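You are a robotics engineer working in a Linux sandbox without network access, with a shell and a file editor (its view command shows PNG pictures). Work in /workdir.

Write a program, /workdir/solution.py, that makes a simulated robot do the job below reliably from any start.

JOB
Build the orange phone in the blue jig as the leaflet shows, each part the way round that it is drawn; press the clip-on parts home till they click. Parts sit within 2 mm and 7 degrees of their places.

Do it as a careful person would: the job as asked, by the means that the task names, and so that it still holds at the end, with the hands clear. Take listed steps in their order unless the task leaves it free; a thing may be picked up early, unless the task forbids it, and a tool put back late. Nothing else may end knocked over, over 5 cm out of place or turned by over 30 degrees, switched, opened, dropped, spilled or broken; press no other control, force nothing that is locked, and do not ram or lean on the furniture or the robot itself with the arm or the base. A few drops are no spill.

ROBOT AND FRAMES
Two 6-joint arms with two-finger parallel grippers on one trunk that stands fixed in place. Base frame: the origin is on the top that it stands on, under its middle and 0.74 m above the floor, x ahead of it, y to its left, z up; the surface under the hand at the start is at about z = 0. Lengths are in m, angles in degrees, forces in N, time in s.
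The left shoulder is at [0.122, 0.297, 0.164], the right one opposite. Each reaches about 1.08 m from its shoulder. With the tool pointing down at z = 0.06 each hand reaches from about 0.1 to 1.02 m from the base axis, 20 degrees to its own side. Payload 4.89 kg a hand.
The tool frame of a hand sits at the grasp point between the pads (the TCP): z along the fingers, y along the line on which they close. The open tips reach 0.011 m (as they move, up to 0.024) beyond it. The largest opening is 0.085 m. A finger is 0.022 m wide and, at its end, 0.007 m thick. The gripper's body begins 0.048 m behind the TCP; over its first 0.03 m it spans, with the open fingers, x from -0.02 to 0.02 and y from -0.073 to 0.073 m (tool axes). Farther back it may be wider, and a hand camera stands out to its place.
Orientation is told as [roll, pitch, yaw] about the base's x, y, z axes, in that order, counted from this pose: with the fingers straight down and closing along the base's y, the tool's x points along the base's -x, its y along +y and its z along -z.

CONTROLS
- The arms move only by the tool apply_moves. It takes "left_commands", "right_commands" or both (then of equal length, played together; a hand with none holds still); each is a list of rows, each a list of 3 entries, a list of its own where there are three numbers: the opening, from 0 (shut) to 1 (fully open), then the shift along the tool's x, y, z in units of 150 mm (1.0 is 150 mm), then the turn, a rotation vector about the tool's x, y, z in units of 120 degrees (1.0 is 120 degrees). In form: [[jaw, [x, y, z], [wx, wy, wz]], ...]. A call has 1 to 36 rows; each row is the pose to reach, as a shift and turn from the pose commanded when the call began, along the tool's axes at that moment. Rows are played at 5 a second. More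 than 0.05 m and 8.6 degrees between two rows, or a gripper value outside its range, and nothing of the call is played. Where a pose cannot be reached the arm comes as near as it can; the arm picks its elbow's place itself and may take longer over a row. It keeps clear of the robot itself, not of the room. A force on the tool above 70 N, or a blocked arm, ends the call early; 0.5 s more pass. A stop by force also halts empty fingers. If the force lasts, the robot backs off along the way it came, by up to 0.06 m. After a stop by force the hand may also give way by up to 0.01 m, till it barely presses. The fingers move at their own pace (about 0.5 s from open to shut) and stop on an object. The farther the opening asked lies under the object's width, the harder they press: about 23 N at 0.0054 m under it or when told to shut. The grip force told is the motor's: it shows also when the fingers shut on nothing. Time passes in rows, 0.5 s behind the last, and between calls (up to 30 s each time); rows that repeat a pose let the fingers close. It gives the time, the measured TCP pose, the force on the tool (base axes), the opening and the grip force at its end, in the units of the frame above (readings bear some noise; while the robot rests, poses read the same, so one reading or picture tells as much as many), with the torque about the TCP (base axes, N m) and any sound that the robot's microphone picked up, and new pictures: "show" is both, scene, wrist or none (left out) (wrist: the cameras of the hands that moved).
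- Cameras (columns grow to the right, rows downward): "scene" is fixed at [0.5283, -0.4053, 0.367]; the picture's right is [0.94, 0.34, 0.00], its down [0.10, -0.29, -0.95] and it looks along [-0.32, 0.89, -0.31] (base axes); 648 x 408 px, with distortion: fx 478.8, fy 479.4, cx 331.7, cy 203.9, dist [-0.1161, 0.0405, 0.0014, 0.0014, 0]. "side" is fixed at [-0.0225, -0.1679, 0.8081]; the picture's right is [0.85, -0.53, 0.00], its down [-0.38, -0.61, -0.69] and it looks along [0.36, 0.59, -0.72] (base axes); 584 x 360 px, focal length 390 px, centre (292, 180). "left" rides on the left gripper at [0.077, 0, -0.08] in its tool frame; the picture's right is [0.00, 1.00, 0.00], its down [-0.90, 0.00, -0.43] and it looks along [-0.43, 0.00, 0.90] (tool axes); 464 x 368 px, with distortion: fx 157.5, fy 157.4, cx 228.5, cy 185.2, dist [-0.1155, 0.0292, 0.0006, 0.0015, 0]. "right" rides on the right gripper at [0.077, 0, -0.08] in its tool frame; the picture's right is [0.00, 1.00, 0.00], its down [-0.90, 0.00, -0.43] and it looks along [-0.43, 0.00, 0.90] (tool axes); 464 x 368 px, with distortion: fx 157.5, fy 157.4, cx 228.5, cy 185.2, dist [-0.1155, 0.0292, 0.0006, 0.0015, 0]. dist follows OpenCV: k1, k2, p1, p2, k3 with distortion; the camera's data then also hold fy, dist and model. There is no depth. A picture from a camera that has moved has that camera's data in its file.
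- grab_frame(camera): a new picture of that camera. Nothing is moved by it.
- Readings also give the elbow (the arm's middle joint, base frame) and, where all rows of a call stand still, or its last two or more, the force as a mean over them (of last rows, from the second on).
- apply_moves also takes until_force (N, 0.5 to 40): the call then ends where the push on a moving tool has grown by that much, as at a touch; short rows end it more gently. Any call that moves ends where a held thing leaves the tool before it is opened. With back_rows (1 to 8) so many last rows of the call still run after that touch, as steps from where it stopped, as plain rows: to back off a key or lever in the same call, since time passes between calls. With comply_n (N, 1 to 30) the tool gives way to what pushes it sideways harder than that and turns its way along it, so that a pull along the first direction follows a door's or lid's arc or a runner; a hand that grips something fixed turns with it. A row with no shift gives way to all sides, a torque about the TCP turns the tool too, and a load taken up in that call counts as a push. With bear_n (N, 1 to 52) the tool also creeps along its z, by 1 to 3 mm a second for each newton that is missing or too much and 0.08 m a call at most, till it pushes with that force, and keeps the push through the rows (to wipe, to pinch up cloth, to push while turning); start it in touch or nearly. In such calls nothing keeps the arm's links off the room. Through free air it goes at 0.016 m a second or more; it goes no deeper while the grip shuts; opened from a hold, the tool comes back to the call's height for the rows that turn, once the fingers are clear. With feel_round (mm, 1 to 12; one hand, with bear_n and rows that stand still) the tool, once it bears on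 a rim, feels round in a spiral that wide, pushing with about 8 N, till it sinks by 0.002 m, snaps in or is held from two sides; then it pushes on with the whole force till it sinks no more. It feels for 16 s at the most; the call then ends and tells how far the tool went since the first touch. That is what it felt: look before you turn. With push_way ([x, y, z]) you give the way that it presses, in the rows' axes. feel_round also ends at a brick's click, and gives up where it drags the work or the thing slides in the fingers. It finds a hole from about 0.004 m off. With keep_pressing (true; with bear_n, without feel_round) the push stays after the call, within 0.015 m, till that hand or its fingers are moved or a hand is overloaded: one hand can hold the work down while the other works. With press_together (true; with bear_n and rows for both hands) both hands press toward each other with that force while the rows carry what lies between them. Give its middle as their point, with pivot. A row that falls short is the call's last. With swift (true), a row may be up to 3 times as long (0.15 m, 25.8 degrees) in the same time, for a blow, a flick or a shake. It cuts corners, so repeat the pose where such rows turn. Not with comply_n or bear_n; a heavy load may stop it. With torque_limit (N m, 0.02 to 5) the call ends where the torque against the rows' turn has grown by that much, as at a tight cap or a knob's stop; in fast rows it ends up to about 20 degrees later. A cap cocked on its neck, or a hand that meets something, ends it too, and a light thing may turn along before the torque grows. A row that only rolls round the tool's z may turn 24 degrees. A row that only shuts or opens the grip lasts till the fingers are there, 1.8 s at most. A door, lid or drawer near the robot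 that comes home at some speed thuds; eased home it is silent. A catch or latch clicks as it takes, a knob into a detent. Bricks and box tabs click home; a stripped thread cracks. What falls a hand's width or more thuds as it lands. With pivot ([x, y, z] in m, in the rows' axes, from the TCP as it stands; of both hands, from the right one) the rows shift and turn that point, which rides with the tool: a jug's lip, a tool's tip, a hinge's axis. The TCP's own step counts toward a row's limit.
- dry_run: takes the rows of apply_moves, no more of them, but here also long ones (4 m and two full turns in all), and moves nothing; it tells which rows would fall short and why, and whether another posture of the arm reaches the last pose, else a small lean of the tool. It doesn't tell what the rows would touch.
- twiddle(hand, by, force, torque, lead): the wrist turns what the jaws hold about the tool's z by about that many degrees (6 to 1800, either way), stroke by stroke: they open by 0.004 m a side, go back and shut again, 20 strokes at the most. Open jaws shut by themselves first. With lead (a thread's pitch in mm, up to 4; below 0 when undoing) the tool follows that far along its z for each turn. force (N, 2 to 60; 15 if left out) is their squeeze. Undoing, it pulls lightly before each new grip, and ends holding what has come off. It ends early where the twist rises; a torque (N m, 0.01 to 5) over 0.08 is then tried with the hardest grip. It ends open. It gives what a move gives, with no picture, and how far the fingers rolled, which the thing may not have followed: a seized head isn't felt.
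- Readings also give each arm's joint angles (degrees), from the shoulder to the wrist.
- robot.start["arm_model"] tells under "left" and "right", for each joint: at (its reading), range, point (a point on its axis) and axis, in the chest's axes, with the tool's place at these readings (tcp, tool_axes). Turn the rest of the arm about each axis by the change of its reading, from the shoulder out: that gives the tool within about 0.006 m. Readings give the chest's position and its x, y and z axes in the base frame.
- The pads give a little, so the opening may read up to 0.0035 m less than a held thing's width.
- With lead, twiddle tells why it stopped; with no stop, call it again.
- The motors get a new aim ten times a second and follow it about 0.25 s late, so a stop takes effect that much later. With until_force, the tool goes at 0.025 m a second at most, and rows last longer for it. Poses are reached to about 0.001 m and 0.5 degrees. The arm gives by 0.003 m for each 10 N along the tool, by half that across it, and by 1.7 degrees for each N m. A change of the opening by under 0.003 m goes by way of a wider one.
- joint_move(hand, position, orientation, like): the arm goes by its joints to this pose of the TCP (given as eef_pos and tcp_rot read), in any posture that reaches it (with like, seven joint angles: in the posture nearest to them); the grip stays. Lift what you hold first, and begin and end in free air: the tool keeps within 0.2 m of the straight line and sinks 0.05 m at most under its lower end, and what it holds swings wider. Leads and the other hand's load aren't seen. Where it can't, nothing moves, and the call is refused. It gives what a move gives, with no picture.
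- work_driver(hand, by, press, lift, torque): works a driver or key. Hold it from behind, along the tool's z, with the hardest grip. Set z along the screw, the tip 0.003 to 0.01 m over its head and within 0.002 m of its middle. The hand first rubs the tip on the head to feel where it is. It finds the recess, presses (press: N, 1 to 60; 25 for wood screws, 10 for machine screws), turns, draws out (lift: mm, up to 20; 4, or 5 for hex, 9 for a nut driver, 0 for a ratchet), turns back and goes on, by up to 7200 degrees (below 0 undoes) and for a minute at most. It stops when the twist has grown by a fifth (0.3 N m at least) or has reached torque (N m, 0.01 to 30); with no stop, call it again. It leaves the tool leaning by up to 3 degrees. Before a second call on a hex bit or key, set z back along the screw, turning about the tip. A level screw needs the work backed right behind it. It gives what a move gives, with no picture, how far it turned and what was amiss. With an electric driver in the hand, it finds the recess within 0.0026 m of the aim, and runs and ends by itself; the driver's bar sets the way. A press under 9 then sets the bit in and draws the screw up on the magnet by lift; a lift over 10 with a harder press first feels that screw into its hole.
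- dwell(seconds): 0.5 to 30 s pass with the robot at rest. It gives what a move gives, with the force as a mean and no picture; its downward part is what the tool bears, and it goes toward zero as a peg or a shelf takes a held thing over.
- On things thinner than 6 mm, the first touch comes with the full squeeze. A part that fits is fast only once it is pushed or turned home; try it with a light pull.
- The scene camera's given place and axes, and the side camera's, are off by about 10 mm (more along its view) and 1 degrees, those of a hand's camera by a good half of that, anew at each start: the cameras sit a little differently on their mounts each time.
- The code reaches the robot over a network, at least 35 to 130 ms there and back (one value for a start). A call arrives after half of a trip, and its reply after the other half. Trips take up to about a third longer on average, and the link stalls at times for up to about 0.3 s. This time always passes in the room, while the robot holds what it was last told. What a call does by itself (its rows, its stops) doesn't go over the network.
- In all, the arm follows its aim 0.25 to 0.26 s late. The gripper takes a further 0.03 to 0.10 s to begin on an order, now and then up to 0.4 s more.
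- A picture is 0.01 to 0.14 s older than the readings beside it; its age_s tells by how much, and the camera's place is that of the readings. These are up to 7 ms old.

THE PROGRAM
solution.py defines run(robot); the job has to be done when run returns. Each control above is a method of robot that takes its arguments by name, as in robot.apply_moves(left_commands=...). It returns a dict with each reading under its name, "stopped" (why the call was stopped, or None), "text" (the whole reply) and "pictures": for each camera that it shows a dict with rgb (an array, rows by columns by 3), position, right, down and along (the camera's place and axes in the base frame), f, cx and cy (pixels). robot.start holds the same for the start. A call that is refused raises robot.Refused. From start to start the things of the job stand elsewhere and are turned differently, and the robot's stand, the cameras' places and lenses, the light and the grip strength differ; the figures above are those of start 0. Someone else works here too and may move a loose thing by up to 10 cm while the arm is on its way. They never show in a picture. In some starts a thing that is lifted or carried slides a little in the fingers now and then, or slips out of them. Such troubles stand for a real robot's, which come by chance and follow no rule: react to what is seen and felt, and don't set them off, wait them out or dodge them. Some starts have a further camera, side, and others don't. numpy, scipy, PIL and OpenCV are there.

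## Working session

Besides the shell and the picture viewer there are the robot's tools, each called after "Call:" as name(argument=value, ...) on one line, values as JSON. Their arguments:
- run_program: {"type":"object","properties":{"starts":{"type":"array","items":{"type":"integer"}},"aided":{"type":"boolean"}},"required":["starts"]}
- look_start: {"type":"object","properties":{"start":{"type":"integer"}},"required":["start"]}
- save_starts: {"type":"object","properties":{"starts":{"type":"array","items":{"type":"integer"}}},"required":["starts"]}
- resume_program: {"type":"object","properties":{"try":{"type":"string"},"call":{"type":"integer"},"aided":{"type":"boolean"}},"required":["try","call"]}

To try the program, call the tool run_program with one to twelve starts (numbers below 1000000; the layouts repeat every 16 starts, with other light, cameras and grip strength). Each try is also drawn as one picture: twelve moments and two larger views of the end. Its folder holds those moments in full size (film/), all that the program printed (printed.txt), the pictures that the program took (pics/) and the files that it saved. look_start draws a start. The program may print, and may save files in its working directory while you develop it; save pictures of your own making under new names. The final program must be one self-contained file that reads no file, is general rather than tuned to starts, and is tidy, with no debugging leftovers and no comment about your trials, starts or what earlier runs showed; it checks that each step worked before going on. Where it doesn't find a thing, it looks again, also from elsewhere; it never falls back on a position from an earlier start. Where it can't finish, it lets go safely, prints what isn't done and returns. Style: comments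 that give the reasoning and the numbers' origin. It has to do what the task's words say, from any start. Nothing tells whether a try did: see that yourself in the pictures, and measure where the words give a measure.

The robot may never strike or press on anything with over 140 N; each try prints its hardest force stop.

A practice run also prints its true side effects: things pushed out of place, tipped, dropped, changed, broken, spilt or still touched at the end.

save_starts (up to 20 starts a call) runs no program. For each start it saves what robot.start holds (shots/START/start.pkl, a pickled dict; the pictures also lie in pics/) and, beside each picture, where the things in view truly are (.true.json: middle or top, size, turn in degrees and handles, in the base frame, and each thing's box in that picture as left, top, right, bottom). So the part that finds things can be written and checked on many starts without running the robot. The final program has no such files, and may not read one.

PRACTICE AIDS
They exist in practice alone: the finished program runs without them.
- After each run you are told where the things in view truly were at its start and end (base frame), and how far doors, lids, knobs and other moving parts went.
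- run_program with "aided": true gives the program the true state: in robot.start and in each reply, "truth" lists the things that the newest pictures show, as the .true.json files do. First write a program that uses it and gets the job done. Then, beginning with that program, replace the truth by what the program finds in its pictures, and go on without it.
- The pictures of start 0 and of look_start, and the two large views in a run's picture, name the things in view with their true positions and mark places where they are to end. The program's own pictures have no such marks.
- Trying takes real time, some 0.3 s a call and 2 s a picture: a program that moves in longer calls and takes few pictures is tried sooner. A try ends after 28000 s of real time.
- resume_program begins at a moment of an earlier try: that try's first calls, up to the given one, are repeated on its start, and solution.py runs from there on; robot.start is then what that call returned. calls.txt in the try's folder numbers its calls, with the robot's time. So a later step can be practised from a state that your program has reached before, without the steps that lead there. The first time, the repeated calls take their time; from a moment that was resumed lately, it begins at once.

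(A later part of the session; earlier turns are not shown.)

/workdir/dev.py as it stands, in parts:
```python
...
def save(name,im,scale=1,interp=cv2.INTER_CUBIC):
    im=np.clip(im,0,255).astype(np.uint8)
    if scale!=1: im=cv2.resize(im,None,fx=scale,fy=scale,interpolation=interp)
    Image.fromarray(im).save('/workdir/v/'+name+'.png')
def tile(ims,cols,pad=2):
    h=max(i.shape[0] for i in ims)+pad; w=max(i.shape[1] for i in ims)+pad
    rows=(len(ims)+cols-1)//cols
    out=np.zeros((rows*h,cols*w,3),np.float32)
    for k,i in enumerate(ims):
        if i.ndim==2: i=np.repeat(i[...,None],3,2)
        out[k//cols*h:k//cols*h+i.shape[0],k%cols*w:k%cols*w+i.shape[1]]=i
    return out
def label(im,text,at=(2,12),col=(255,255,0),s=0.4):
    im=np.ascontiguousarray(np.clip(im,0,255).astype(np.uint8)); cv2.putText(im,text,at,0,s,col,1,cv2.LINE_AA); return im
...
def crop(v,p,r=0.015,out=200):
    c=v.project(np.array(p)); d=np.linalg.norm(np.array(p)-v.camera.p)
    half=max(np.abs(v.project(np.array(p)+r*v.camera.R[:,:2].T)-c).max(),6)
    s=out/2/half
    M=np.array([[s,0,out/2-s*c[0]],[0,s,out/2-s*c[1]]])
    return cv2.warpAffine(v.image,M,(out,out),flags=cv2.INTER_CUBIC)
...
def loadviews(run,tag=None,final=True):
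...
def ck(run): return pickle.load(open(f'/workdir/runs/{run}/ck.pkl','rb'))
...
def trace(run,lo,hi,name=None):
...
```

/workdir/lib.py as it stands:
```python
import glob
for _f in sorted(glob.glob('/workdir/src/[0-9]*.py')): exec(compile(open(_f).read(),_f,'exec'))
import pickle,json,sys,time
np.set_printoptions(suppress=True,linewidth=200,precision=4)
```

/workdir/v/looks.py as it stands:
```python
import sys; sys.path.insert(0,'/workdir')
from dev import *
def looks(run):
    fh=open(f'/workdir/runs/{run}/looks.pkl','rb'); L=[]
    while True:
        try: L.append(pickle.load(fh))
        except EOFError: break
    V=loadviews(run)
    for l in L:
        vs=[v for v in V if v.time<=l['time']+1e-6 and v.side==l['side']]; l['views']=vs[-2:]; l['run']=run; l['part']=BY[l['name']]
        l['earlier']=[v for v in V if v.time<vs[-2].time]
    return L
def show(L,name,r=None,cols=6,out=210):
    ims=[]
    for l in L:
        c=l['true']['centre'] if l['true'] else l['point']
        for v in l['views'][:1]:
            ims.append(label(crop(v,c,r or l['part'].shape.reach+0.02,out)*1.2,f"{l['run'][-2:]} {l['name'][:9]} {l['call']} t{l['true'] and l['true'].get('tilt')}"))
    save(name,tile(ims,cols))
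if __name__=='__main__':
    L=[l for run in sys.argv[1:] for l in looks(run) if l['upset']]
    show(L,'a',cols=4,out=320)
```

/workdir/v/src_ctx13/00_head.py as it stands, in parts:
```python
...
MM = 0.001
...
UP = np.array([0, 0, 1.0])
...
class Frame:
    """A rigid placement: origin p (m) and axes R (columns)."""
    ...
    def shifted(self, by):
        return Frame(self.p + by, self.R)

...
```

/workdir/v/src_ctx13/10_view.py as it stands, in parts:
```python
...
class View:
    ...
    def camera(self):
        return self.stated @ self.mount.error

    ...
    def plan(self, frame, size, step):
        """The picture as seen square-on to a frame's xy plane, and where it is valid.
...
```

Call:
run_program(starts=[106,107,108,109,110,111,112,113,114,115,116,117], aided=true)

```text
start 106: the program ran to its end; ended at 1300 s after 872 calls; force stops 0; side effects: none; picture: runs/047_start106/film.png
truly, at the start (base frame, m): phone frame middle [0.269, 0.382, 0.017], turned -90.0 degrees; earpiece middle [0.184, -0.259, 0.016], turned -104.0 degrees; selfie camera middle [0.305, -0.286, 0.016], turned -104.0 degrees; headphone jack middle [0.123, -0.245, 0.016], turned -103.0 degrees; loudspeaker middle [0.137, -0.185, 0.016], turned -99.0 degrees; vibration motor middle [0.258, -0.212, 0.015], turned -101.0 degrees; green main board middle [0.268, 0.255, 0.015], turned -89.0 degrees; blue port board middle [0.363, 0.209, 0.015], turned -94.0 degrees; teal battery middle [0.364, 0.419, 0.016], turned -86.0 degrees; fingerprint reader middle [0.244, -0.272, 0.015], turned -105.0 degrees; main camera middle [0.15, -0.124, 0.016], turned -104.0 degrees; wide camera middle [0.332, -0.165, 0.016], turned -101.0 degrees; square shield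 middle [0.211, -0.138, 0.015], turned -105.0 degrees; copper shield middle [0.318, -0.225, 0.015], turned -106.0 degrees; card reader middle [0.327, 0.184, 0.008], turned -91.0 degrees; orange link strip middle [0.458, 0.234, 0.013], turned -88.0 degrees
truly, at the end (base frame, m): phone frame middle [0.33, 0.035, 0.02], turned -90.0 degrees; loudspeaker middle [0.347, -0.02, 0.022], turned -90.0 degrees; green main board middle [0.331, 0.064, 0.023], turned -90.0 degrees; blue port board middle [0.328, -0.019, 0.023], turned -90.0 degrees; teal battery middle [0.33, 0.018, 0.022], turned -90.0 degrees; fingerprint reader middle [0.33, 0.055, 0.031], turned -104.0 degrees; main camera middle [0.347, 0.075, 0.025], turned -90.0 degrees; square shield middle [0.337, 0.056, 0.024], turned -90.0 degrees; orange link strip middle [0.32, 0.018, 0.025], turned -93.0 degrees; large bracket middle [0.33, 0.064, 0.025], turned -90.0 degrees; small bracket middle [0.33, -0.019, 0.024], turned -90.0 degrees; orange back cover middle [0.33, 0.035, 0.026], turned -90.0 degrees; camera bezel middle [0.339, 0.075, 0.034], turned -90.0 degrees; wide parts board middle [0.363, 0.319, 0.007], turned -90.0 degrees; leaflet middle [0.611, 0.016, 0.133], turned -90.0 degrees; narrow parts board middle [0.229, -0.205, 0.007], turned -102.0 degrees
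  camera cover: the left arm was stopped on its way: stopped in row 8 (left hand): the held thing left the tool; the commanded pose is now the measure

The phone is built.

start 107: the program ran to its end; ended at 1460 s after 975 calls; force stops 0; side effects: none; picture: runs/047_start107/film.png
truly, at the start (base frame, m): phone frame middle [0.193, 0.276, 0.017], turned -73.0 degrees; earpiece middle [0.25, -0.371, 0.016], turned -88.0 degrees; selfie camera middle [0.374, -0.364, 0.016], turned -88.0 degrees; headphone jack middle [0.188, -0.374, 0.016], turned -88.0 degrees; loudspeaker middle [0.185, -0.312, 0.016], turned -83.0 degrees; vibration motor middle [0.308, -0.306, 0.015], turned -86.0 degrees; green main board middle [0.23, 0.154, 0.015], turned -72.0 degrees; blue port board middle [0.334, 0.139, 0.015], turned -77.0 degrees; teal battery middle [0.273, 0.34, 0.016], turned -69.0 degrees; fingerprint reader middle [0.312, -0.367, 0.015], turned -89.0 degrees; main camera middle [0.181, -0.25, 0.016], turned -88.0 degrees; wide camera middle [0.367, -0.24, 0.016], turned -86.0 degrees; square shield middle [0.243, -0.247, 0.015], turned -90.0 degrees; copper shield middle [0.37, -0.302, 0.015], turned -91.0 degrees; card reader middle [0.423, -0.142, 0.002], turned -96.0 degrees; orange link strip middle [0.418, 0.19, 0.013], turned -71.0 degrees
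truly, at the end (base frame, m): phone frame middle [0.33, -0.065, 0.02], turned -90.0 degrees; earpiece middle [0.33, -0.007, 0.022], turned -90.0 degrees; selfie camera middle [0.347, -0.007, 0.022], turned -90.0 degrees; headphone jack middle [0.313, -0.008, 0.022], turned -90.0 degrees; loudspeaker middle [0.347, -0.119, 0.022], turned -90.0 degrees; vibration motor middle [0.31, -0.119, 0.022], turned -86.0 degrees; green main board middle [0.33, -0.036, 0.023], turned -90.0 degrees; teal battery middle [0.33, -0.082, 0.022], turned -90.0 degrees; fingerprint reader middle [0.33, -0.045, 0.031], turned -89.0 degrees; main camera middle [0.346, -0.025, 0.025], turned -90.0 degrees; wide camera middle [0.33, -0.025, 0.025], turned -90.0 degrees; square shield middle [0.336, -0.044, 0.024], turned -90.0 degrees; copper shield middle [0.314, -0.028, 0.024], turned -90.0 degrees; card reader middle [0.32, -0.044, 0.024], turned -89.0 degrees; orange link strip middle [0.32, -0.082, 0.025], turned -89.0 degrees; large bracket middle [0.33, -0.036, 0.025], turned -90.0 degrees
  square shield: it does not show where it was seen
  square shield: it does not show where it was seen

The phone is built.

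start 108: the program ran to its end; ended at 1335 s after 860 calls; force stops 0; side effects: none; picture: runs/047_start108/film.png
truly, at the start (base frame, m): phone frame middle [0.216, 0.32, 0.017], turned -91.0 degrees; earpiece middle [0.326, -0.388, 0.016], turned -89.0 degrees; selfie camera middle [0.449, -0.382, 0.016], turned -88.0 degrees; headphone jack middle [0.264, -0.391, 0.016], turned -88.0 degrees; loudspeaker middle [0.261, -0.329, 0.016], turned -84.0 degrees; vibration motor middle [0.385, -0.323, 0.015], turned -86.0 degrees; green main board middle [0.214, 0.193, 0.015], turned -90.0 degrees; blue port board middle [0.308, 0.147, 0.015], turned -95.0 degrees; teal battery middle [0.312, 0.357, 0.016], turned -87.0 degrees; fingerprint reader middle [0.388, -0.385, 0.015], turned -90.0 degrees; main camera middle [0.258, -0.267, 0.016], turned -89.0 degrees; wide camera middle [0.444, -0.258, 0.016], turned -86.0 degrees; square shield middle [0.32, -0.264, 0.015], turned -90.0 degrees; copper shield middle [0.447, -0.32, 0.015], turned -91.0 degrees; card reader middle [0.133, -0.2, 0.002], turned 67.0 degrees; orange link strip middle [0.404, 0.17, 0.013], turned -88.0 degrees
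truly, at the end (base frame, m): phone frame middle [0.33, -0.065, 0.02], turned -90.0 degrees; loudspeaker middle [0.347, -0.119, 0.022], turned -90.0 degrees; green main board middle [0.33, -0.035, 0.023], turned -90.0 degrees; blue port board middle [0.328, -0.119, 0.023], turned -90.0 degrees; teal battery middle [0.33, -0.082, 0.022], turned -90.0 degrees; fingerprint reader middle [0.33, -0.044, 0.031], turned -90.0 degrees; main camera middle [0.346, -0.025, 0.025], turned -90.0 degrees; wide camera middle [0.33, -0.025, 0.025], turned -90.0 degrees; square shield middle [0.336, -0.043, 0.024], turned -90.0 degrees; orange link strip middle [0.32, -0.082, 0.025], turned -92.0 degrees; large bracket middle [0.33, -0.036, 0.025], turned -90.0 degrees; small bracket middle [0.33, -0.119, 0.024], turned 90.0 degrees; orange back cover middle [0.33, -0.065, 0.026], turned -90.0 degrees; camera bezel middle [0.339, -0.025, 0.034], turned -90.0 degrees; wide parts board middle [0.31, 0.257, 0.007], turned -91.0 degrees; narrow parts board middle [0.354, -0.324, 0.007], turned -87.0 degrees
  square shield: it does not show where it was seen

The phone is built.

start 109: the program ran to its end; ended at 1350 s after 884 calls; force stops 0; side effects: none; picture: runs/047_start109/film.png
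truly, at the start (base frame, m): phone frame middle [0.225, 0.588, 0.017], turned -99.0 degrees; earpiece middle [0.193, -0.113, 0.016], turned -80.0 degrees; selfie camera middle [0.314, -0.09, 0.016], turned -80.0 degrees; headphone jack middle [0.132, -0.125, 0.016], turned -80.0 degrees; loudspeaker middle [0.12, -0.064, 0.016], turned -75.0 degrees; vibration motor middle [0.242, -0.041, 0.015], turned -78.0 degrees; green main board middle [0.204, 0.462, 0.015], turned -98.0 degrees; blue port board middle [0.291, 0.402, 0.015], turned -103.0 degrees; teal battery middle [0.325, 0.61, 0.016], turned -96.0 degrees; fingerprint reader middle [0.254, -0.102, 0.015], turned -82.0 degrees; main camera middle [0.108, -0.003, 0.016], turned -81.0 degrees; wide camera middle [0.291, 0.032, 0.016], turned -78.0 degrees; square shield middle [0.169, 0.008, 0.015], turned -82.0 degrees; copper shield middle [0.303, -0.029, 0.015], turned -83.0 degrees; card reader middle [0.483, 0.129, 0.002], turned 164.0 degrees; orange link strip middle [0.388, 0.411, 0.013], turned -97.0 degrees
truly, at the end (base frame, m): phone frame middle [0.33, 0.185, 0.02], turned -90.0 degrees; loudspeaker middle [0.347, 0.131, 0.022], turned -89.0 degrees; green main board middle [0.33, 0.215, 0.023], turned -90.0 degrees; blue port board middle [0.327, 0.131, 0.023], turned -90.0 degrees; teal battery middle [0.33, 0.168, 0.022], turned -90.0 degrees; fingerprint reader middle [0.33, 0.206, 0.031], turned -81.0 degrees; square shield middle [0.337, 0.207, 0.024], turned -1.0 degrees; orange link strip middle [0.32, 0.168, 0.025], turned -89.0 degrees; large bracket middle [0.33, 0.215, 0.025], turned -90.0 degrees; small bracket middle [0.33, 0.132, 0.024], turned -89.0 degrees; orange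 back cover middle [0.33, 0.185, 0.026], turned -90.0 degrees; camera bezel middle [0.339, 0.225, 0.034], turned -90.0 degrees; leaflet middle [0.612, 0.194, 0.133], turned -90.0 degrees; wide parts board middle [0.309, 0.511, 0.007], turned -99.0 degrees; narrow parts board middle [0.211, -0.047, 0.007], turned -79.0 degrees
  phone frame: it is lost on the way up

The phone is built.

start 110: the program ran to its end; ended at 1603 s after 1026 calls; force stops 0; side effects: none; picture: runs/047_start110/film.png
truly, at the start (base frame, m): phone frame middle [0.129, 0.715, 0.017], turned -86.0 degrees; earpiece middle [0.251, 0.013, 0.016], turned -68.0 degrees; selfie camera middle [0.364, 0.062, 0.016], turned -68.0 degrees; headphone jack middle [0.194, -0.012, 0.016], turned -68.0 degrees; loudspeaker middle [0.169, 0.045, 0.016], turned -63.0 degrees; vibration motor middle [0.283, 0.094, 0.015], turned -66.0 degrees; green main board middle [0.137, 0.588, 0.015], turned -85.0 degrees; blue port board middle [0.235, 0.55, 0.015], turned -90.0 degrees; teal battery middle [0.221, 0.759, 0.016], turned -82.0 degrees; fingerprint reader middle [0.307, 0.037, 0.015], turned -69.0 degrees; main camera middle [0.145, 0.102, 0.016], turned -68.0 degrees; wide camera middle [0.315, 0.176, 0.016], turned -65.0 degrees; square shield middle [0.202, 0.127, 0.015], turned -70.0 degrees; copper shield middle [0.34, 0.119, 0.015], turned -70.0 degrees; orange link strip middle [0.328, 0.581, 0.013], turned -83.0 degrees; large bracket middle [0.226, 0.357, 0.005], turned -11.0 degrees
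truly, at the end (base frame, m): phone frame middle [0.33, 0.335, 0.02], turned -90.0 degrees; earpiece middle [0.33, 0.394, 0.022], turned -90.0 degrees; headphone jack middle [0.313, 0.393, 0.022], turned -90.0 degrees; loudspeaker middle [0.347, 0.281, 0.022], turned -90.0 degrees; teal battery middle [0.33, 0.318, 0.022], turned -90.0 degrees; fingerprint reader middle [0.33, 0.356, 0.031], turned -78.0 degrees; main camera middle [0.346, 0.375, 0.025], turned -90.0 degrees; square shield middle [0.336, 0.357, 0.024], turned -90.0 degrees; large bracket middle [0.33, 0.365, 0.025], turned -90.0 degrees; orange back cover middle [0.33, 0.335, 0.026], turned -90.0 degrees; camera bezel middle [0.339, 0.375, 0.034], turned -91.0 degrees; narrow parts board middle [0.255, 0.082, 0.007], turned -67.0 degrees; leaflet middle [0.577, 0.373, 0.133], turned -90.0 degrees
  card reader: the left hand stays 6 mm short: stopped in row 2 (left hand): the force on the tool changed by as much as was asked; the commanded pose
  card reader: the fingers stand 9.7 mm apart instead of 13.8
  card reader: no clear way for the left arm to [0.26 0.53 0.05]

The phone is built.

start 111: the program ran to its end; ended at 1462 s after 930 calls; force stops 0; side effects: none; picture: runs/047_start111/film.png
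truly, at the start (base frame, m): phone frame middle [0.239, 0.246, 0.017], turned -84.0 degrees; earpiece middle [0.291, -0.425, 0.016], turned -67.0 degrees; selfie camera middle [0.403, -0.373, 0.016], turned -66.0 degrees; headphone jack middle [0.234, -0.451, 0.016], turned -66.0 degrees; loudspeaker middle [0.208, -0.394, 0.016], turned -61.0 degrees; vibration motor middle [0.321, -0.343, 0.015], turned -64.0 degrees; green main board middle [0.251, 0.119, 0.015], turned -83.0 degrees; blue port board middle [0.35, 0.084, 0.015], turned -88.0 degrees; teal battery middle [0.33, 0.293, 0.016], turned -81.0 degrees; fingerprint reader middle [0.347, -0.399, 0.015], turned -68.0 degrees; main camera middle [0.183, -0.338, 0.016], turned -67.0 degrees; wide camera middle [0.352, -0.261, 0.016], turned -64.0 degrees; square shield middle [0.239, -0.312, 0.015], turned -68.0 degrees; copper shield middle [0.378, -0.317, 0.015], turned -69.0 degrees; orange link strip middle [0.442, 0.118, 0.013], turned -82.0 degrees; large bracket middle [0.264, -0.1, 0.01], turned 165.0 degrees
truly, at the end (base frame, m): phone frame middle [0.33, -0.065, 0.02], turned -90.0 degrees; earpiece middle [0.33, -0.007, 0.022], turned -90.0 degrees; headphone jack middle [0.314, -0.008, 0.022], turned -90.0 degrees; loudspeaker middle [0.347, -0.119, 0.022], turned -89.0 degrees; green main board middle [0.33, -0.036, 0.023], turned -90.0 degrees; blue port board middle [0.327, -0.12, 0.023], turned -90.0 degrees; teal battery middle [0.33, -0.082, 0.022], turned -90.0 degrees; fingerprint reader middle [0.331, -0.045, 0.031], turned -68.0 degrees; main camera middle [0.347, -0.026, 0.025], turned 0.0 degrees; square shield middle [0.337, -0.044, 0.024], turned -90.0 degrees; orange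 link strip middle [0.32, -0.082, 0.025], turned -89.0 degrees; large bracket middle [0.33, -0.036, 0.025], turned -90.0 degrees; small bracket middle [0.33, -0.119, 0.024], turned -90.0 degrees; orange back cover middle [0.33, -0.065, 0.026], turned -90.0 degrees; camera bezel middle [0.339, -0.025, 0.034], turned -90.0 degrees; wide parts board middle [0.34, 0.193, 0.007], turned -84.0 degrees

The phone is built.

start 112: the program ran to its end; ended at 1248 s after 735 calls; force stops 0; side effects: none; picture: runs/047_start112/film.png
truly, at the start (base frame, m): phone frame middle [0.223, 0.846, 0.017], turned -97.0 degrees; earpiece middle [0.159, 0.139, 0.016], turned -126.0 degrees; selfie camera middle [0.26, 0.067, 0.016], turned -126.0 degrees; headphone jack middle [0.108, 0.175, 0.016], turned -126.0 degrees; loudspeaker middle [0.144, 0.225, 0.016], turned -121.0 degrees; vibration motor middle [0.245, 0.154, 0.015], turned -124.0 degrees; green main board middle [0.207, 0.72, 0.015], turned -96.0 degrees; blue port board middle [0.295, 0.663, 0.015], turned -102.0 degrees; teal battery middle [0.323, 0.871, 0.016], turned -94.0 degrees; fingerprint reader middle [0.21, 0.103, 0.015], turned -128.0 degrees; main camera middle [0.18, 0.276, 0.016], turned -127.0 degrees; wide camera middle [0.332, 0.169, 0.016], turned -124.0 degrees; square shield middle [0.23, 0.24, 0.015], turned -128.0 degrees; copper shield middle [0.296, 0.118, 0.015], turned -129.0 degrees; card reader middle [0.614, 0.176, 0.002], turned 17.0 degrees; orange link strip middle [0.392, 0.675, 0.013], turned -95.0 degrees
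truly, at the end (base frame, m): phone frame middle [0.33, 0.435, 0.02], turned -90.0 degrees; earpiece middle [0.33, 0.494, 0.022], turned -90.0 degrees; selfie camera middle [0.348, 0.494, 0.022], turned -90.0 degrees; headphone jack middle [0.314, 0.493, 0.022], turned -90.0 degrees; loudspeaker middle [0.347, 0.381, 0.022], turned -90.0 degrees; vibration motor middle [0.311, 0.381, 0.022], turned -123.0 degrees; green main board middle [0.331, 0.465, 0.023], turned -90.0 degrees; blue port board middle [0.328, 0.381, 0.023], turned -90.0 degrees; teal battery middle [0.323, 0.871, 0.016], turned -94.0 degrees; fingerprint reader middle [0.21, 0.103, 0.015], turned -128.0 degrees; main camera middle [0.43, 0.386, 0.003], turned -135.0 degrees; wide camera middle [0.331, 0.475, 0.025], turned -90.0 degrees; square shield middle [0.23, 0.24, 0.015], turned -128.0 degrees; copper shield middle [0.296, 0.118, 0.015], turned -129.0 degrees; card reader middle [0.614, 0.176, 0.002], turned 17.0 degrees; orange link strip middle [0.392, 0.675, 0.013], turned -95.0 degrees
  loudspeaker: the left arm cannot make way for the other
  main camera: the fingers stand 8.1 mm apart instead of 13.6
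  main camera: the fingers stand 8.0 mm apart instead of 13.6
  main camera: it does not show where it was seen
  main camera: the fingers stand 7.7 mm apart instead of 13.6
  main camera: the fingers stand 8.1 mm apart instead of 13.6
  main camera: the fingers stand 8.0 mm apart instead of 13.6
  main camera: the fingers stand 7.8 mm apart instead of 13.6
main camera 11 FAILED
Not done: main camera, square shield, card reader, copper shield, battery, link strip, large bracket, small bracket, fingerprint reader, back cover, camera cover

start 113: the program ran to its end; ended at 1227 s after 761 calls; force stops 0; side effects: none; picture: runs/047_start113/film.png
truly, at the start (base frame, m): phone frame middle [0.267, 0.404, 0.017], turned -88.0 degrees; earpiece middle [0.315, -0.236, 0.016], turned -73.0 degrees; selfie camera middle [0.433, -0.197, 0.016], turned -73.0 degrees; headphone jack middle [0.256, -0.255, 0.016], turned -73.0 degrees; loudspeaker middle [0.237, -0.196, 0.016], turned -68.0 degrees; vibration motor middle [0.355, -0.158, 0.015], turned -71.0 degrees; green main board middle [0.269, 0.277, 0.015], turned -87.0 degrees; blue port board middle [0.365, 0.234, 0.015], turned -93.0 degrees; teal battery middle [0.361, 0.444, 0.016], turned -85.0 degrees; fingerprint reader middle [0.374, -0.217, 0.015], turned -74.0 degrees; main camera middle [0.218, -0.138, 0.016], turned -73.0 degrees; wide camera middle [0.394, -0.079, 0.016], turned -70.0 degrees; square shield middle [0.276, -0.118, 0.015], turned -75.0 degrees; copper shield middle [0.414, -0.138, 0.015], turned -75.0 degrees; card reader middle [0.248, 0.17, 0.002], turned 82.0 degrees; orange link strip middle [0.46, 0.261, 0.013], turned -86.0 degrees
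truly, at the end (base frame, m): phone frame middle [0.33, 0.085, 0.02], turned -90.0 degrees; selfie camera middle [0.347, 0.144, 0.022], turned -90.0 degrees; loudspeaker middle [0.347, 0.031, 0.022], turned -90.0 degrees; vibration motor middle [0.311, 0.031, 0.022], turned -73.0 degrees; green main board middle [0.33, 0.114, 0.023], turned -90.0 degrees; blue port board middle [0.328, 0.031, 0.023], turned -90.0 degrees; teal battery middle [0.33, 0.068, 0.022], turned -90.0 degrees; fingerprint reader middle [0.374, -0.217, 0.015], turned -74.0 degrees; main camera middle [0.347, 0.125, 0.025], turned -91.0 degrees; wide camera middle [0.33, 0.125, 0.025], turned -90.0 degrees; square shield middle [0.337, 0.106, 0.024], turned -90.0 degrees; copper shield middle [0.314, 0.122, 0.024], turned -90.0 degrees; card reader middle [0.321, 0.106, 0.024], turned 90.0 degrees; orange link strip middle [0.29, 0.042, 0.017], turned 135.0 degrees; large bracket middle [0.426, 0.556, 0.005], turned 105.0 degrees; small bracket middle [0.449, 0.014, 0.005], turned 178.0 degrees
  link strip: the left arm was stopped on its way: stopped in row 13 (left hand): the held thing left the tool; the commanded pose is now the measured
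  link strip: the left arm was stopped on its way: stopped in row 22 (left hand): the held thing left the tool; the commanded pose is now the measured
  the link strip is not to be found
link strip 2 FAILED
Not done: link strip, large bracket, small bracket, fingerprint reader, back cover, camera cover

start 114: the program ran to its end; ended at 1393 s after 879 calls; force stops 0; side effects: none; picture: runs/047_start114/film.png
truly, at the start (base frame, m): phone frame middle [0.168, 0.226, 0.017], turned -82.0 degrees; earpiece middle [0.183, -0.318, 0.016], turned -96.0 degrees; selfie camera middle [0.306, -0.327, 0.016], turned -95.0 degrees; headphone jack middle [0.121, -0.313, 0.016], turned -95.0 degrees; loudspeaker middle [0.126, -0.251, 0.016], turned -90.0 degrees; vibration motor middle [0.249, -0.261, 0.015], turned -93.0 degrees; green main board middle [0.185, 0.1, 0.015], turned -81.0 degrees; blue port board middle [0.286, 0.069, 0.015], turned -86.0 degrees; teal battery middle [0.256, 0.277, 0.016], turned -78.0 degrees; fingerprint reader middle [0.245, -0.322, 0.015], turned -97.0 degrees; main camera middle [0.13, -0.189, 0.016], turned -96.0 degrees; wide camera middle [0.316, -0.203, 0.016], turned -93.0 degrees; square shield middle [0.192, -0.194, 0.015], turned -97.0 degrees; copper shield middle [0.311, -0.265, 0.015], turned -98.0 degrees; card reader middle [0.437, -0.356, 0.002], turned -113.0 degrees; orange link strip middle [0.376, 0.107, 0.013], turned -79.0 degrees
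truly, at the end (base frame, m): phone frame middle [0.33, -0.065, 0.02], turned -90.0 degrees; loudspeaker middle [0.347, -0.119, 0.022], turned -90.0 degrees; green main board middle [0.33, -0.036, 0.023], turned -90.0 degrees; blue port board middle [0.327, -0.119, 0.023], turned -90.0 degrees; teal battery middle [0.33, -0.082, 0.022], turned -90.0 degrees; fingerprint reader middle [0.33, -0.045, 0.031], turned -100.0 degrees; square shield middle [0.337, -0.044, 0.024], turned -90.0 degrees; orange link strip middle [0.32, -0.082, 0.025], turned -90.0 degrees; large bracket middle [0.33, -0.036, 0.025], turned -90.0 degrees; small bracket middle [0.33, -0.119, 0.024], turned 90.0 degrees; orange back cover middle [0.33, -0.065, 0.026], turned -90.0 degrees; camera bezel middle [0.339, -0.025, 0.034], turned -90.0 degrees; wide parts board middle [0.27, 0.178, 0.007], turned -82.0 degrees; leaflet middle [0.619, -0.065, 0.133], turned -90.0 degrees; narrow parts board middle [0.218, -0.258, 0.007], turned -94.0 degrees
  square shield: it does not show where it was seen

The phone is built.

start 115: the program ran to its end; ended at 1349 s after 901 calls; force stops 0; side effects: none; picture: runs/047_start115/film.png
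truly, at the start (base frame, m): phone frame middle [0.247, 0.308, 0.017], turned -101.0 degrees; earpiece middle [0.322, -0.4, 0.016], turned -69.0 degrees; selfie camera middle [0.437, -0.354, 0.016], turned -69.0 degrees; headphone jack middle [0.265, -0.423, 0.016], turned -69.0 degrees; loudspeaker middle [0.242, -0.366, 0.016], turned -64.0 degrees; vibration motor middle [0.357, -0.319, 0.015], turned -67.0 degrees; green main board middle [0.223, 0.183, 0.015], turned -99.0 degrees; blue port board middle [0.308, 0.121, 0.015], turned -105.0 degrees; teal battery middle [0.348, 0.327, 0.016], turned -97.0 degrees; fingerprint reader middle [0.38, -0.377, 0.015], turned -70.0 degrees; main camera middle [0.219, -0.308, 0.016], turned -69.0 degrees; wide camera middle [0.391, -0.239, 0.016], turned -67.0 degrees; square shield middle [0.276, -0.285, 0.015], turned -71.0 degrees; copper shield middle [0.414, -0.296, 0.015], turned -72.0 degrees; card reader middle [0.234, -0.43, 0.008], turned 129.0 degrees; orange link strip middle [0.406, 0.128, 0.013], turned -98.0 degrees
truly, at the end (base frame, m): phone frame middle [0.33, -0.065, 0.02], turned -90.0 degrees; loudspeaker middle [0.347, -0.119, 0.022], turned -90.0 degrees; green main board middle [0.33, -0.035, 0.023], turned -90.0 degrees; blue port board middle [0.328, -0.119, 0.023], turned -90.0 degrees; teal battery middle [0.33, -0.082, 0.022], turned -90.0 degrees; fingerprint reader middle [0.33, -0.044, 0.031], turned -71.0 degrees; main camera middle [0.347, -0.025, 0.025], turned -90.0 degrees; wide camera middle [0.33, -0.025, 0.025], turned -90.0 degrees; square shield middle [0.337, -0.043, 0.024], turned -90.0 degrees; orange link strip middle [0.32, -0.082, 0.025], turned -89.0 degrees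; large bracket middle [0.33, -0.035, 0.025], turned -90.0 degrees; small bracket middle [0.33, -0.118, 0.024], turned -90.0 degrees; orange back cover middle [0.33, -0.065, 0.026], turned -90.0 degrees; camera bezel middle [0.339, -0.025, 0.034], turned -90.0 degrees; leaflet middle [0.619, -0.122, 0.133], turned -92.0 degrees; wide parts board middle [0.329, 0.229, 0.007], turned -101.0 degrees

The phone is built.

start 116: the program ran to its end; ended at 1271 s after 878 calls; force stops 0; side effects: none; picture: runs/047_start116/film.png
truly, at the start (base frame, m): phone frame middle [0.218, 0.454, 0.017], turned -91.0 degrees; earpiece middle [0.176, -0.201, 0.016], turned -93.0 degrees; selfie camera middle [0.3, -0.205, 0.016], turned -93.0 degrees; headphone jack middle [0.114, -0.198, 0.016], turned -93.0 degrees; loudspeaker middle [0.117, -0.136, 0.016], turned -88.0 degrees; vibration motor middle [0.241, -0.141, 0.015], turned -91.0 degrees; green main board middle [0.215, 0.327, 0.015], turned -90.0 degrees; blue port board middle [0.309, 0.28, 0.015], turned -95.0 degrees; teal battery middle [0.313, 0.49, 0.016], turned -87.0 degrees; fingerprint reader middle [0.238, -0.203, 0.015], turned -95.0 degrees; main camera middle [0.119, -0.074, 0.016], turned -94.0 degrees; wide camera middle [0.305, -0.082, 0.016], turned -91.0 degrees; square shield middle [0.181, -0.077, 0.015], turned -95.0 degrees; copper shield middle [0.303, -0.143, 0.015], turned -96.0 degrees; card reader middle [0.133, 0.19, 0.002], turned 38.0 degrees; orange link strip middle [0.404, 0.303, 0.013], turned -89.0 degrees
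truly, at the end (base frame, m): phone frame middle [0.28, 0.135, 0.02], turned -90.0 degrees; loudspeaker middle [0.297, 0.081, 0.022], turned -90.0 degrees; teal battery middle [0.281, 0.118, 0.022], turned -90.0 degrees; fingerprint reader middle [0.28, 0.155, 0.031], turned -96.0 degrees; square shield middle [0.287, 0.157, 0.024], turned -90.0 degrees; orange link strip middle [0.27, 0.118, 0.025], turned -90.0 degrees; large bracket middle [0.28, 0.165, 0.025], turned -90.0 degrees; small bracket middle [0.28, 0.082, 0.024], turned -90.0 degrees; orange back cover middle [0.28, 0.135, 0.026], turned -90.0 degrees; camera bezel middle [0.289, 0.175, 0.034], turned -90.0 degrees; wide parts board middle [0.311, 0.39, 0.007], turned -91.0 degrees; leaflet middle [0.564, 0.15, 0.133], turned -89.0 degrees; narrow parts board middle [0.21, -0.14, 0.007], turned -92.0 degrees
  earpiece: it does not show where it was seen
  square shield: it does not show where it was seen

The phone is built.

start 117: the program ran to its end; ended at 1349 s after 898 calls; force stops 0; side effects: none; picture: runs/047_start117/film.png
truly, at the start (base frame, m): phone frame middle [0.212, 0.458, 0.017], turned -90.0 degrees; earpiece middle [0.183, -0.193, 0.016], turned -93.0 degrees; selfie camera middle [0.307, -0.198, 0.016], turned -93.0 degrees; headphone jack middle [0.121, -0.191, 0.016], turned -93.0 degrees; loudspeaker middle [0.124, -0.129, 0.016], turned -88.0 degrees; vibration motor middle [0.247, -0.133, 0.015], turned -91.0 degrees; green main board middle [0.212, 0.331, 0.015], turned -89.0 degrees; blue port board middle [0.307, 0.286, 0.015], turned -94.0 degrees; teal battery middle [0.307, 0.496, 0.016], turned -86.0 degrees; fingerprint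 reader middle [0.245, -0.195, 0.015], turned -95.0 degrees; main camera middle [0.126, -0.067, 0.016], turned -94.0 degrees; wide camera middle [0.312, -0.074, 0.016], turned -91.0 degrees; square shield middle [0.188, -0.069, 0.015], turned -95.0 degrees; copper shield middle [0.309, -0.136, 0.015], turned -96.0 degrees; card reader middle [0.131, 0.115, 0.002], turned 42.0 degrees; orange link strip middle [0.402, 0.311, 0.013], turned -87.0 degrees
truly, at the end (base frame, m): phone frame middle [0.28, 0.135, 0.02], turned -90.0 degrees; loudspeaker middle [0.296, 0.081, 0.022], turned -90.0 degrees; teal battery middle [0.28, 0.118, 0.022], turned -90.0 degrees; fingerprint reader middle [0.28, 0.155, 0.031], turned -96.0 degrees; main camera middle [0.296, 0.175, 0.025], turned -90.0 degrees; square shield middle [0.286, 0.156, 0.024], turned -90.0 degrees; orange link strip middle [0.27, 0.118, 0.025], turned -91.0 degrees; large bracket middle [0.28, 0.164, 0.025], turned -91.0 degrees; small bracket middle [0.28, 0.081, 0.024], turned -90.0 degrees; orange back cover middle [0.28, 0.135, 0.026], turned -90.0 degrees; camera bezel middle [0.289, 0.175, 0.034], turned -90.0 degrees; wide parts board middle [0.307, 0.396, 0.007], turned -90.0 degrees; leaflet middle [0.569, 0.135, 0.133], turned -90.0 degrees; narrow parts board middle [0.216, -0.132, 0.007], turned -92.0 degrees
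  phone frame: no clear way for the right arm to [0.21 0.49 0.06]
  square shield: it does not show where it was seen

The phone is built.
```

```bash
cd /workdir && awk '/^== wide camera/{f=1} f' runs/047_start112/log.txt | cut -c1-210 | grep -v "^  lift" | head -70
```

```text
== wide camera: call 466 t 782 cpu 82
wide camera: in place, clicked home
      T lies [180. 276.  16.] yaw -127.0 tilt 0 z [0.013, 0.019] asked [181. 276.] jig [ 159. -151.] call 473
  right seen [0: [180.5 276.1  12.6] 54 tilt 0.0 0.87 0.85]
  hover [0.15 0.2  0.  ] expl 0.87
  grip s0 c270 l0>0 feel False play 4.0 tips 0.6 up 0.0 short 6.0 cost 1.4 ferry True right: w 0.5 f 20.9 [-0.22  0.1  -0.13]
  in hand [ 0.13 -0.    0.  ] expl 0.79 w 0.5 f 20.5
      T in hand [-0.3 -0.6  3.4] yaw -1 tilt 0
  down [ 0.31  0.38 -0.22] [ 0.05 -0.14  1.34] []
  change 0.24 median 0.04 at [334. 465.  23.]
      T lies [425. 385.   3.] yaw -136.0 tilt 0 z [0.0, 0.006] asked [334. 465.] jig [50. 94.] call 503
  left seen [0: [335.9 456.9  23.1] 0 tilt 0.0 0.35 0.43]
  hover [-0.02 -1.34  0.  ] expl 0.49
  grip s0 c180 l0>0 feel False play 4.0 tips 0.6 up 0.0 short 2.2 cost -2.2 ferry False left: w -5.5 f 0.0 [ 0.    0.29 -0.23]
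  main camera: the fingers stand 8.1 mm apart instead of 13.6
  change 0.23 median 0.03 at [327. 456.  23.]
      T lies [425. 385.   3.] yaw -136.0 tilt 0 z [0.0, 0.006] asked [327. 456.] jig [50. 94.] call 516
  left seen [0: [334.9 456.4  23.1] 0 tilt 0.0 0.53 0.50]
  hover [1.73 0.88 0.  ] expl 0.45
  grip s0 c270 l0>0 feel False play 4.0 tips 0.6 up 0.0 short 6.0 cost 7.4 ferry True left: w -5.6 f 0.0 [-0.21 -0.15  0.33]
  main camera: the fingers stand 8.0 mm apart instead of 13.6
  change 0.25 median 0.03 at [334. 465.  23.]
      T lies [425. 385.   3.] yaw -136.0 tilt 0 z [0.0, 0.006] asked [334. 465.] jig [50. 94.] call 536
  left seen [0: [335.8 457.   23.1] 1 tilt 0.0 0.37 0.44]
  hover [0.76 3.57 0.  ] expl 0.52
  main camera: it does not show where it was seen
  change 0.08 median 0.02 at [323. 381.  23.]
  change 0.08 median 0.02 at [313. 486.  23.]
      T lies [425. 385.   3.] yaw -136.0 tilt 0 z [0.0, 0.006] asked [419. 388.] jig [50. 94.] call 554
  left seen [0: [423.7 384.8  -0.7] 44 tilt 0.0 0.90 0.90] [1: [423.1 384.9  -0.7] 44 tilt 0.0 0.65 0.72]
  drag [0. 1. 0.] [-0.14  0.54 -0.02] [0.01 0.12 1.14]
  dragged [-0.34 29.74 -3.22] [-0.4  0.4  0.3]
  change 0.18 median 0.03 at [327. 511.  23.]
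      T lies [425. 393.   3.] yaw -135.0 tilt 0 z [0.0, 0.006] asked [327. 511.] jig [42. 94.] call 568
  left seen
  change 0.18 median 0.03 at [330. 449.  23.]
      T lies [425. 393.   3.] yaw -135.0 tilt 0 z [0.0, 0.006] asked [330. 449.] jig [42. 94.] call 572
  left seen [0: [336.  456.4  23.1] 0 tilt 0.0 0.37 0.46]
  hover [0.46 3.47 0.  ] expl 0.55
  grip s0 c0 l-32>-32 feel False play 4.0 tips 0.6 up 0.0 short 2.4 cost 11.0 ferry True left: w -5.9 f 0.0 [-0.14  0.02  0.  ]
  main camera: the fingers stand 7.7 mm apart instead of 13.6
  change 0.20 median 0.03 at [327. 460.  23.]
      T lies [425. 393.   3.] yaw -135.0 tilt 0 z [0.0, 0.006] asked [327. 460.] jig [42. 94.] call 588
  left seen [0: [334.2 456.7  23.1] 0 tilt 0.0 0.38 0.39]
  hover [0.32 1.84 0.  ] expl 0.65
  grip s0 c180 l42>42 feel False play 4.0 tips 0.6 up 0.0 short 2.5 cost 17.4 ferry True left: w -5.5 f 0.1 [-0.05 -0.04  0.23]
  main camera: the fingers stand 8.1 mm apart instead of 13.6
  change 0.23 median 0.03 at [334. 465.  23.]
      T lies [425. 393.   3.] yaw -135.0 tilt 0 z [0.0, 0.006] asked [334. 465.] jig [42. 94.] call 614
  left seen [0: [334.7 457.   23.1] 1 tilt 0.0 0.41 0.43]
  hover [-0.38  1.28  0.  ] expl 0.55
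  grip s0 c90 l32>32 feel False play 4.0 tips 0.6 up 0.0 short 6.4 cost 22.9 ferry True left: w -5.6 f 0.1 [-0.25 -0.09 -0.02]
  main camera: the fingers stand 8.0 mm apart instead of 13.6
  change 0.25 median 0.03 at [333. 466.  23.]
      T lies [425. 393.   3.] yaw -135.0 tilt 0 z [0.0, 0.006] asked [333. 466.] jig [42. 94.] call 636
  left seen [0: [335.2 457.2  23.1] 1 tilt 0.0 0.39 0.42]
  hover [ 0.62 -1.37  0.  ] expl 0.51
  grip s0 c180 l0>0 feel False play 4.0 tips 0.6 up 0.0 short 2.2 cost 24.8 ferry False left: w -5.8 f 0.1 [-0.1   0.    0.11]
  main camera: the fingers stand 7.8 mm apart instead of 13.6
  change 0.21 median 0.03 at [313. 472.  23.]
      T lies [425. 393.   3.] yaw -135.0 tilt 0 z [0.0, 0.006] asked [313. 472.] jig [42. 94.] call 648
  left seen
  change 0.18 median 0.03 at [321. 452.  23.]
      T lies [425. 393.   3.] yaw -135.0 tilt 0 z [0.0, 0.006] asked [321. 452.] jig [42. 94.] call 652
  left seen
      T lies [425. 393.   3.] yaw -135.0 tilt 0 z [0.0, 0.006] asked [420. 395.] jig [42. 94.] call 661
  left seen [0: [423.9 392.4  -0.7] 45 tilt 0.0 0.88 0.89] [1: [424.4 392.5  -0.7] 45 tilt 0.0 0.70 0.78]
  drag [ 0.5  -0.87  0.  ] [-0.17 -0.67  0.05] [-0.11 -0.15  1.45]
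  dragged [ 14.53 -26.77  -2.35] [-0.5 -0.9 -0.7]
  change 0.22 median 0.03 at [327. 460.  23.]
```

```bash
cd /workdir && awk '/^== battery/{f=1} f' runs/047_start113/log.txt | cut -c1-210 | head -60; for r in runs/047_*; do echo $r $(awk '/^== battery/{f=1} /^== link strip/{f=0} f&&/INJECT|pushed|  placed/' $r/log.txt | sed 's/expl.*//; s/  */ /g; s/: \[.*//' | tr '\n' '|'); done
```

```text
== battery: call 604 t 910 cpu 65
battery: in place
      T lies [460. 261.  13.] yaw -86.0 tilt 0 z [0.012, 0.014] asked [460. 260.] jig [-176.  130.] call 610
  left seen [0: [460.1 260.4  11.2] 94 tilt 0.0 0.64 0.72]
  hover [ 0.14 -0.17  0.  ] expl 0.64
  grip s0 c180 l0>0 feel False play 4.0 tips -1.6 up 0.0 short 4.9 cost -1.1 ferry False left: w 0.5 f 21.2 [ 0.22 -0.26  0.63]
  lift [-0.18  0.08  0.06]
  in hand [ 0.    0.24 -0.  ] expl 0.49 w 0.5 f 21.4
      T in hand [-0.8  0.4  1.3] yaw 0 tilt 1
   >> 621 stopped in row 13 (left hand): the held thing left the tool; the commanded pose is now the measured one
  link strip: the left arm was stopped on its way: stopped in row 13 (left hand): the held thing left the tool; the commanded pose is now the measured one
  the fingers stand 64.8 mm apart instead of 69.5
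  INJECT turn 10
  change 0.18 median 0.07 at [334.  97.  23.]
      T lies [328.  79.  27.] yaw 37.0 tilt 1 z [0.025, 0.029] asked [334.  97.] jig [ 7. -2.] call 633
  left seen [0: [328.5  78.8  24.2] 37 tilt 0.0 0.52 0.66]
  hover [-0.18 -0.36  0.  ] expl 0.49
  grip s0 c0 l0>0 feel True play 4.0 tips 0.0 up -6.8 short 3.3 cost 2.9 ferry False left: w 0.5 f 19.7 [-7.41  0.31 15.68]
  lift [ 0.    0.41 -0.17]
  in hand [ 0.   -1.68  0.  ] expl 0.18 w 0.5 f 17.6
      T in hand [0.1 1.1 5.2] yaw 0 tilt 1
   >> 647 stopped in row 22 (left hand): the held thing left the tool; the commanded pose is now the measured one
  link strip: the left arm was stopped on its way: stopped in row 22 (left hand): the held thing left the tool; the commanded pose is now the measured one
  the fingers stand 64.5 mm apart instead of 69.5
  change 0.22 median 0.08 at [289.  32.  23.]
      T lies [290.  42.  17.] yaw 135.0 tilt 155 z [0.008, 0.026] asked [289.  32.] jig [ 44. -39.] call 658
  left seen
  change 0.18 median 0.05 at [269.  77.  23.]
      T lies [290.  42.  17.] yaw 135.0 tilt 155 z [0.008, 0.026] asked [269.  77.] jig [ 44. -39.] call 663
  right seen
      T lies [290.  42.  17.] yaw 135.0 tilt 155 z [0.008, 0.026] asked [321.  69.] jig [ 44. -39.] call 668
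  left seen
      T lies [290.  42.  17.] yaw 135.0 tilt 155 z [0.008, 0.026] asked [460. 260.] jig [ 44. -39.] call 678
  right seen
  looking from elsewhere: the right arm cannot make way for the other
  looking from elsewhere: the right arm cannot make way for the other
  looking from elsewhere: the right arm cannot make way for the other
  the link strip is not to be found
== link strip: call 760 t 1216 cpu 191
Not done: link strip, large bracket, small bracket, fingerprint reader, back cover, camera cover
runs/047_start106 INJECT turn -4| placed [ 0.06 -0.25] -3.0 |
runs/047_start107 INJECT turn 10| placed [-0.09 0.48] 10.5 | pushed 1.0 6.1| placed [-0.1 -0.14] 1.4 |
runs/047_start108 INJECT turn 5| placed [0.13 0.19] 7.1 | pushed 1.0 4.0| placed [-0.21 -0.19] -2.1 |
runs/047_start109 INJECT turn 8| placed [ 0.01 -0.19] 9.9 | pushed -1.0 5.5| placed [0.26 0.54] 0.7 |
runs/047_start110 INJECT turn 3.5| placed [-0.01 0.59] 4.4 | pushed 1.0 3.0| placed [-0.09 -0.09] -2.2 |
runs/047_start111 INJECT turn 6| placed [-0.14 -0.12] 6.9 | pushed -1.0 3.9| placed [0.03 0.55] 1.0 |
runs/047_start112
runs/047_start113 INJECT turn 10|
runs/047_start114 INJECT turn 5| placed [0.09 0.46] 5.9 | pushed 1.0 3.7| placed [ 0.14 -0.12] 0.4 |
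runs/047_start115 INJECT turn 8| placed [0.17 0.37] 8.7 | pushed 1.0 5.1| placed [-0.03 -0.29] 1.7 |
runs/047_start116 INJECT turn 3.5| placed [0.46 0.38] 9.3 | pushed 1.0 5.3| placed [-0.01 -0.2 ] 0.9 |
runs/047_start117 INJECT turn 6| placed [0.04 0.22] 6.9 | pushed 1.0 3.9| placed [-0.05 -0.08] -1.0 |
```

```bash
cd /workdir && cat > v/a3.py <<'EOF'
from looks import *
ims=[]
run='047_start112'
V=loadviews(run); st=ck(run)['jig']; ph=Frame(*st['hands']['left']['phone'])
rec=[v for v in V if 'tick_off' in v.by][-1]; new=[v for v in V if 'newcomers' in v.by]
ins=[v for v in V if 'inspect' in v.by and v.time>new[0].time][:2]
patch=ph.shifted(0.008*UP); size=np.array([211,125])
for v in (rec,new[0],new[3]): ims.append(label(cv2.resize(v.plan(patch,size,MM)[0].transpose(1,0,2)[::-1].copy()*1.2,None,fx=2.2,fy=2.2,interpolation=cv2.INTER_CUBIC),f"{v.side} {v.time:.0f} {(v.camera.p*1e3).round(1)}"))
for v in ins: ims.append(crop(v,[0.335,0.457,0.025],0.04,275)*1.2)
run='047_start113'
V=loadviews(run); new=[v for v in V if 'newcomers' in v.by]
ins=[v for v in V if 'inspect' in v.by and v.time>new[0].time]
for v in ins[:1]+ins[2:4]: ims.append(crop(v,[0.30,0.05,0.02],0.07,275)*1.2)
save('a',tile(ims,3))
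EOF
cd v && python3 a3.py; cd ..; python3 -c "
from dev import *
trace('047_start113',614,650,'link strip')
" | cut -c1-150
```

```text
614 l 2 {'until_force': 5} t926.8 [458.9 260.7  25.4] w77.2 f0.0 [-0.4  0.1  0. ] rel [-1.1  0.2 12.4] yaw 90 tilt 0 
615 l 1 {} t927.6 [459.4 261.7  26.7] w77.2 f0.2 [ 0.6 -1.1  0.2] rel [-0.5 -0.8 13.7] yaw 90 tilt 0 
616 l 2 {} t928.8 [459.  261.1  27. ] w70.0 f21.2 [0.  0.9 0.6] rel [-1.1 -0.1 14. ] yaw 90 tilt 1 
617 l 5 {} t930.4 [459.8 260.9  30.7] w70.0 f21.1 [-0.5 -0.8  0.3] rel [-0.3  0.1 13.7] yaw 90 tilt 1 
618 l 3 {} t931.5 [460.2 262.1  50.6] w70.0 f21.8 [0.2 0.3 0.1] rel [-0.9 -0.1 13.6] yaw 90 tilt 1 
619 l 1 {'show': 'wrist'} t932.3 [460.1 262.1  50.2] w70.0 f21.4 [-0.2  0.8  1. ] rel [-1.  -0.1 14.2] yaw 90 tilt 1 
620 l 1 {} t933.2 [460.1 261.8  53.7] w70.0 f21.0 [ 0.2  0.9 -0.1] rel [-1.   0.2 13.7] yaw 90 tilt 1 
621 l 13 {} t936.5 [325.2  76.3  57.8] w67.5 f0.1 [-0.6  0.7  0. ] rel [-2.7  2.5 30.8] yaw -143 tilt 1 stopped in row 1
622 l 2 {} t937.5 [325.3  76.3  57.7] w64.8 f0.1 [-0.3  1.  -0.1] rel [-2.6  2.5 30.7] yaw -143 tilt 1 
623 l 2 {} t938.5 [325.3  76.3  57.7] w64.8 f0.1 [ 0.8 -0.2  0.9] rel [-2.6  2.5 30.7] yaw -143 tilt 1 
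624 l 3 {} t939.6 [325.4  75.   59. ] w64.8 f0.0 [-0.1 -0.3  0.1] rel [-3.1  3.3 32. ] yaw -153 tilt 1 
625 l 4 {'bear_n': 2} t941.0 [325.3  75.2  56.4] w64.8 f0.2 [ 0.6 -0.9  0.4] rel [-3.2  3.1 29.4] yaw -153 tilt 1 
626 l 1 {} t942.0 [325.3  75.2  56.4] w72.7 f0.0 [-1.3  0.   0.5] rel [-3.2  3.  29.4] yaw -154 tilt 1 
627 l 3 {} t943.2 [324.7  75.4  87.1] w72.7 f0.0 [-0.1  0.4  0.6] rel [-3.6  2.6 60.1] yaw -154 tilt 1 
628 l 14 {} t946.6 [328.1 167.9 119.3] w0.0 f31.9 [-0.6  0.3  0.7] rel [88.3 -0.4 92.9] yaw 127 tilt 1 
629 l 1 {'show': 'wrist'} t947.4 [328.  167.8 119.2] w0.0 f31.9 [-0.5 -0.3 -0.1] rel [88.3 -0.6 92.7] yaw 127 tilt 1 
630 l 2 {} t948.5 [332.  182.1 100.1] w0.0 f32.2 [ 0.2 -0.5  0.2] rel [103.2   3.3  72.9] yaw 127 tilt 1 
631 l 1 {'show': 'wrist'} t949.3 [332.  182.3  99.8] w0.0 f32.1 [-0.4  0.7 -0.9] rel [103.6   3.3  72.4] yaw 127 tilt 1 
632 l 4 {} t950.9 [407.8 183.   79.4] w0.0 f32.2 [0.5 0.  0. ] rel [104.6  79.2  52.2] yaw 127 tilt 1 
633 l 1 {'show': 'wrist'} t951.7 [407.9 183.1  79.8] w0.0 f32.1 [-0.7  0.4  0.2] rel [104.6  79.3  52.8] yaw 127 tilt 1 
634 l 7 {} t955.0 [327.1  79.6  81.3] w0.0 f32.7 [ 0.8  0.7 -0.3] rel [ 0.8 -0.3 54.3] yaw 90 tilt 1 
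635 l 2 {} t956.0 [327.4  79.8  58.9] w0.0 f32.4 [0.1 0.3 0.2] rel [ 0.9 -0.1 31.9] yaw 90 tilt 1 
636 l 1 {'show': 'wrist'} t957.4 [327.7  79.6  59. ] w78.0 f0.1 [-0.2  0.6  0. ] rel [ 0.5  0.1 32. ] yaw 90 tilt 1 
637 l 2 {'until_force': 5} t958.6 [329.   79.1  45. ] w78.0 f0.0 [-0.3 -0.3 -0.3] rel [-0.6  0.8 18. ] yaw 90 tilt 1 
638 l 1 {} t959.4 [327.9  79.5  44.8] w78.0 f0.0 [0.8 0.  0.1] rel [ 0.4  0.2 17.8] yaw 90 tilt 1 
639 l 10 {'bear_n': 2} t962.0 [328.2  80.1  37.9] w78.0 f0.0 [ 0.1  0.3 -0.6] rel [ 0.7  0.8 10.9] yaw 90 tilt 1 
640 l 10 {'bear_n': 2} t964.6 [328.   79.8  35.7] w78.3 f1.2 [-0.7  0.1  2.3] rel [ 1.2 -0.3  8.7] yaw 90 tilt 2 
641 l 6 {'bear_n': 8} t966.4 [328.5  80.2  34.5] w79.0 f3.5 [-1.2  1.   8.3] rel [1.2 0.3 6.5] yaw 90 tilt 13 
642 l 3 {} t968.2 [326.6  78.9  38.2] w70.0 f19.7 [-10.5   0.3  18. ] rel [ 2.4  0.  11.2] yaw 90 tilt 1 
643 l 5 {} t969.8 [326.1  78.   41.1] w70.0 f17.8 [-0.5  0.1  0.2] rel [ 2.2  0.4 11.1] yaw 90 tilt 1 
644 l 3 {} t971.0 [326.9  78.8  60.7] w70.0 f18.2 [1.1 0.3 0.5] rel [ 2.2  0.1 11.7] yaw 90 tilt 1 
645 l 1 {'show': 'wrist'} t971.7 [326.8  78.8  60.6] w70.0 f17.6 [ 0.  -0.4 -0.7] rel [ 2.3  0.1 11.6] yaw 90 tilt 1 
646 l 22 {} t976.8 [323.3  74.9  59.5] w70.0 f17.9 [-0.2 -0.8  0.9] rel [ 2.3 -0.1 11.5] yaw 90 tilt 1 
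647 l 22 {} t982.0 [320.5  70.   58. ] w64.5 f0.0 [-0.3 -0.3  0.4] rel [-41.2  -2.7  41.1] yaw 89 tilt 155 stopped in row 2
648 l 2 {} t983.0 [320.5  70.   58. ] w64.5 f0.1 [-0.1 -0.2  1. ] rel [-41.2  -2.7  41.1] yaw 89 tilt 155 
649 l 2 {} t983.9 [320.5  70.   58. ] w64.5 f0.1 [-0.1  0.3  0.3] rel [-41.2  -2.7  41.1] yaw 89 tilt 155 
650 l 1 {} t984.9 [320.5  70.   58. ] w72.6 f0.0 [-0.1  0.   0.2] rel [-41.2  -2.7  41.1] yaw 89 tilt 155 
```

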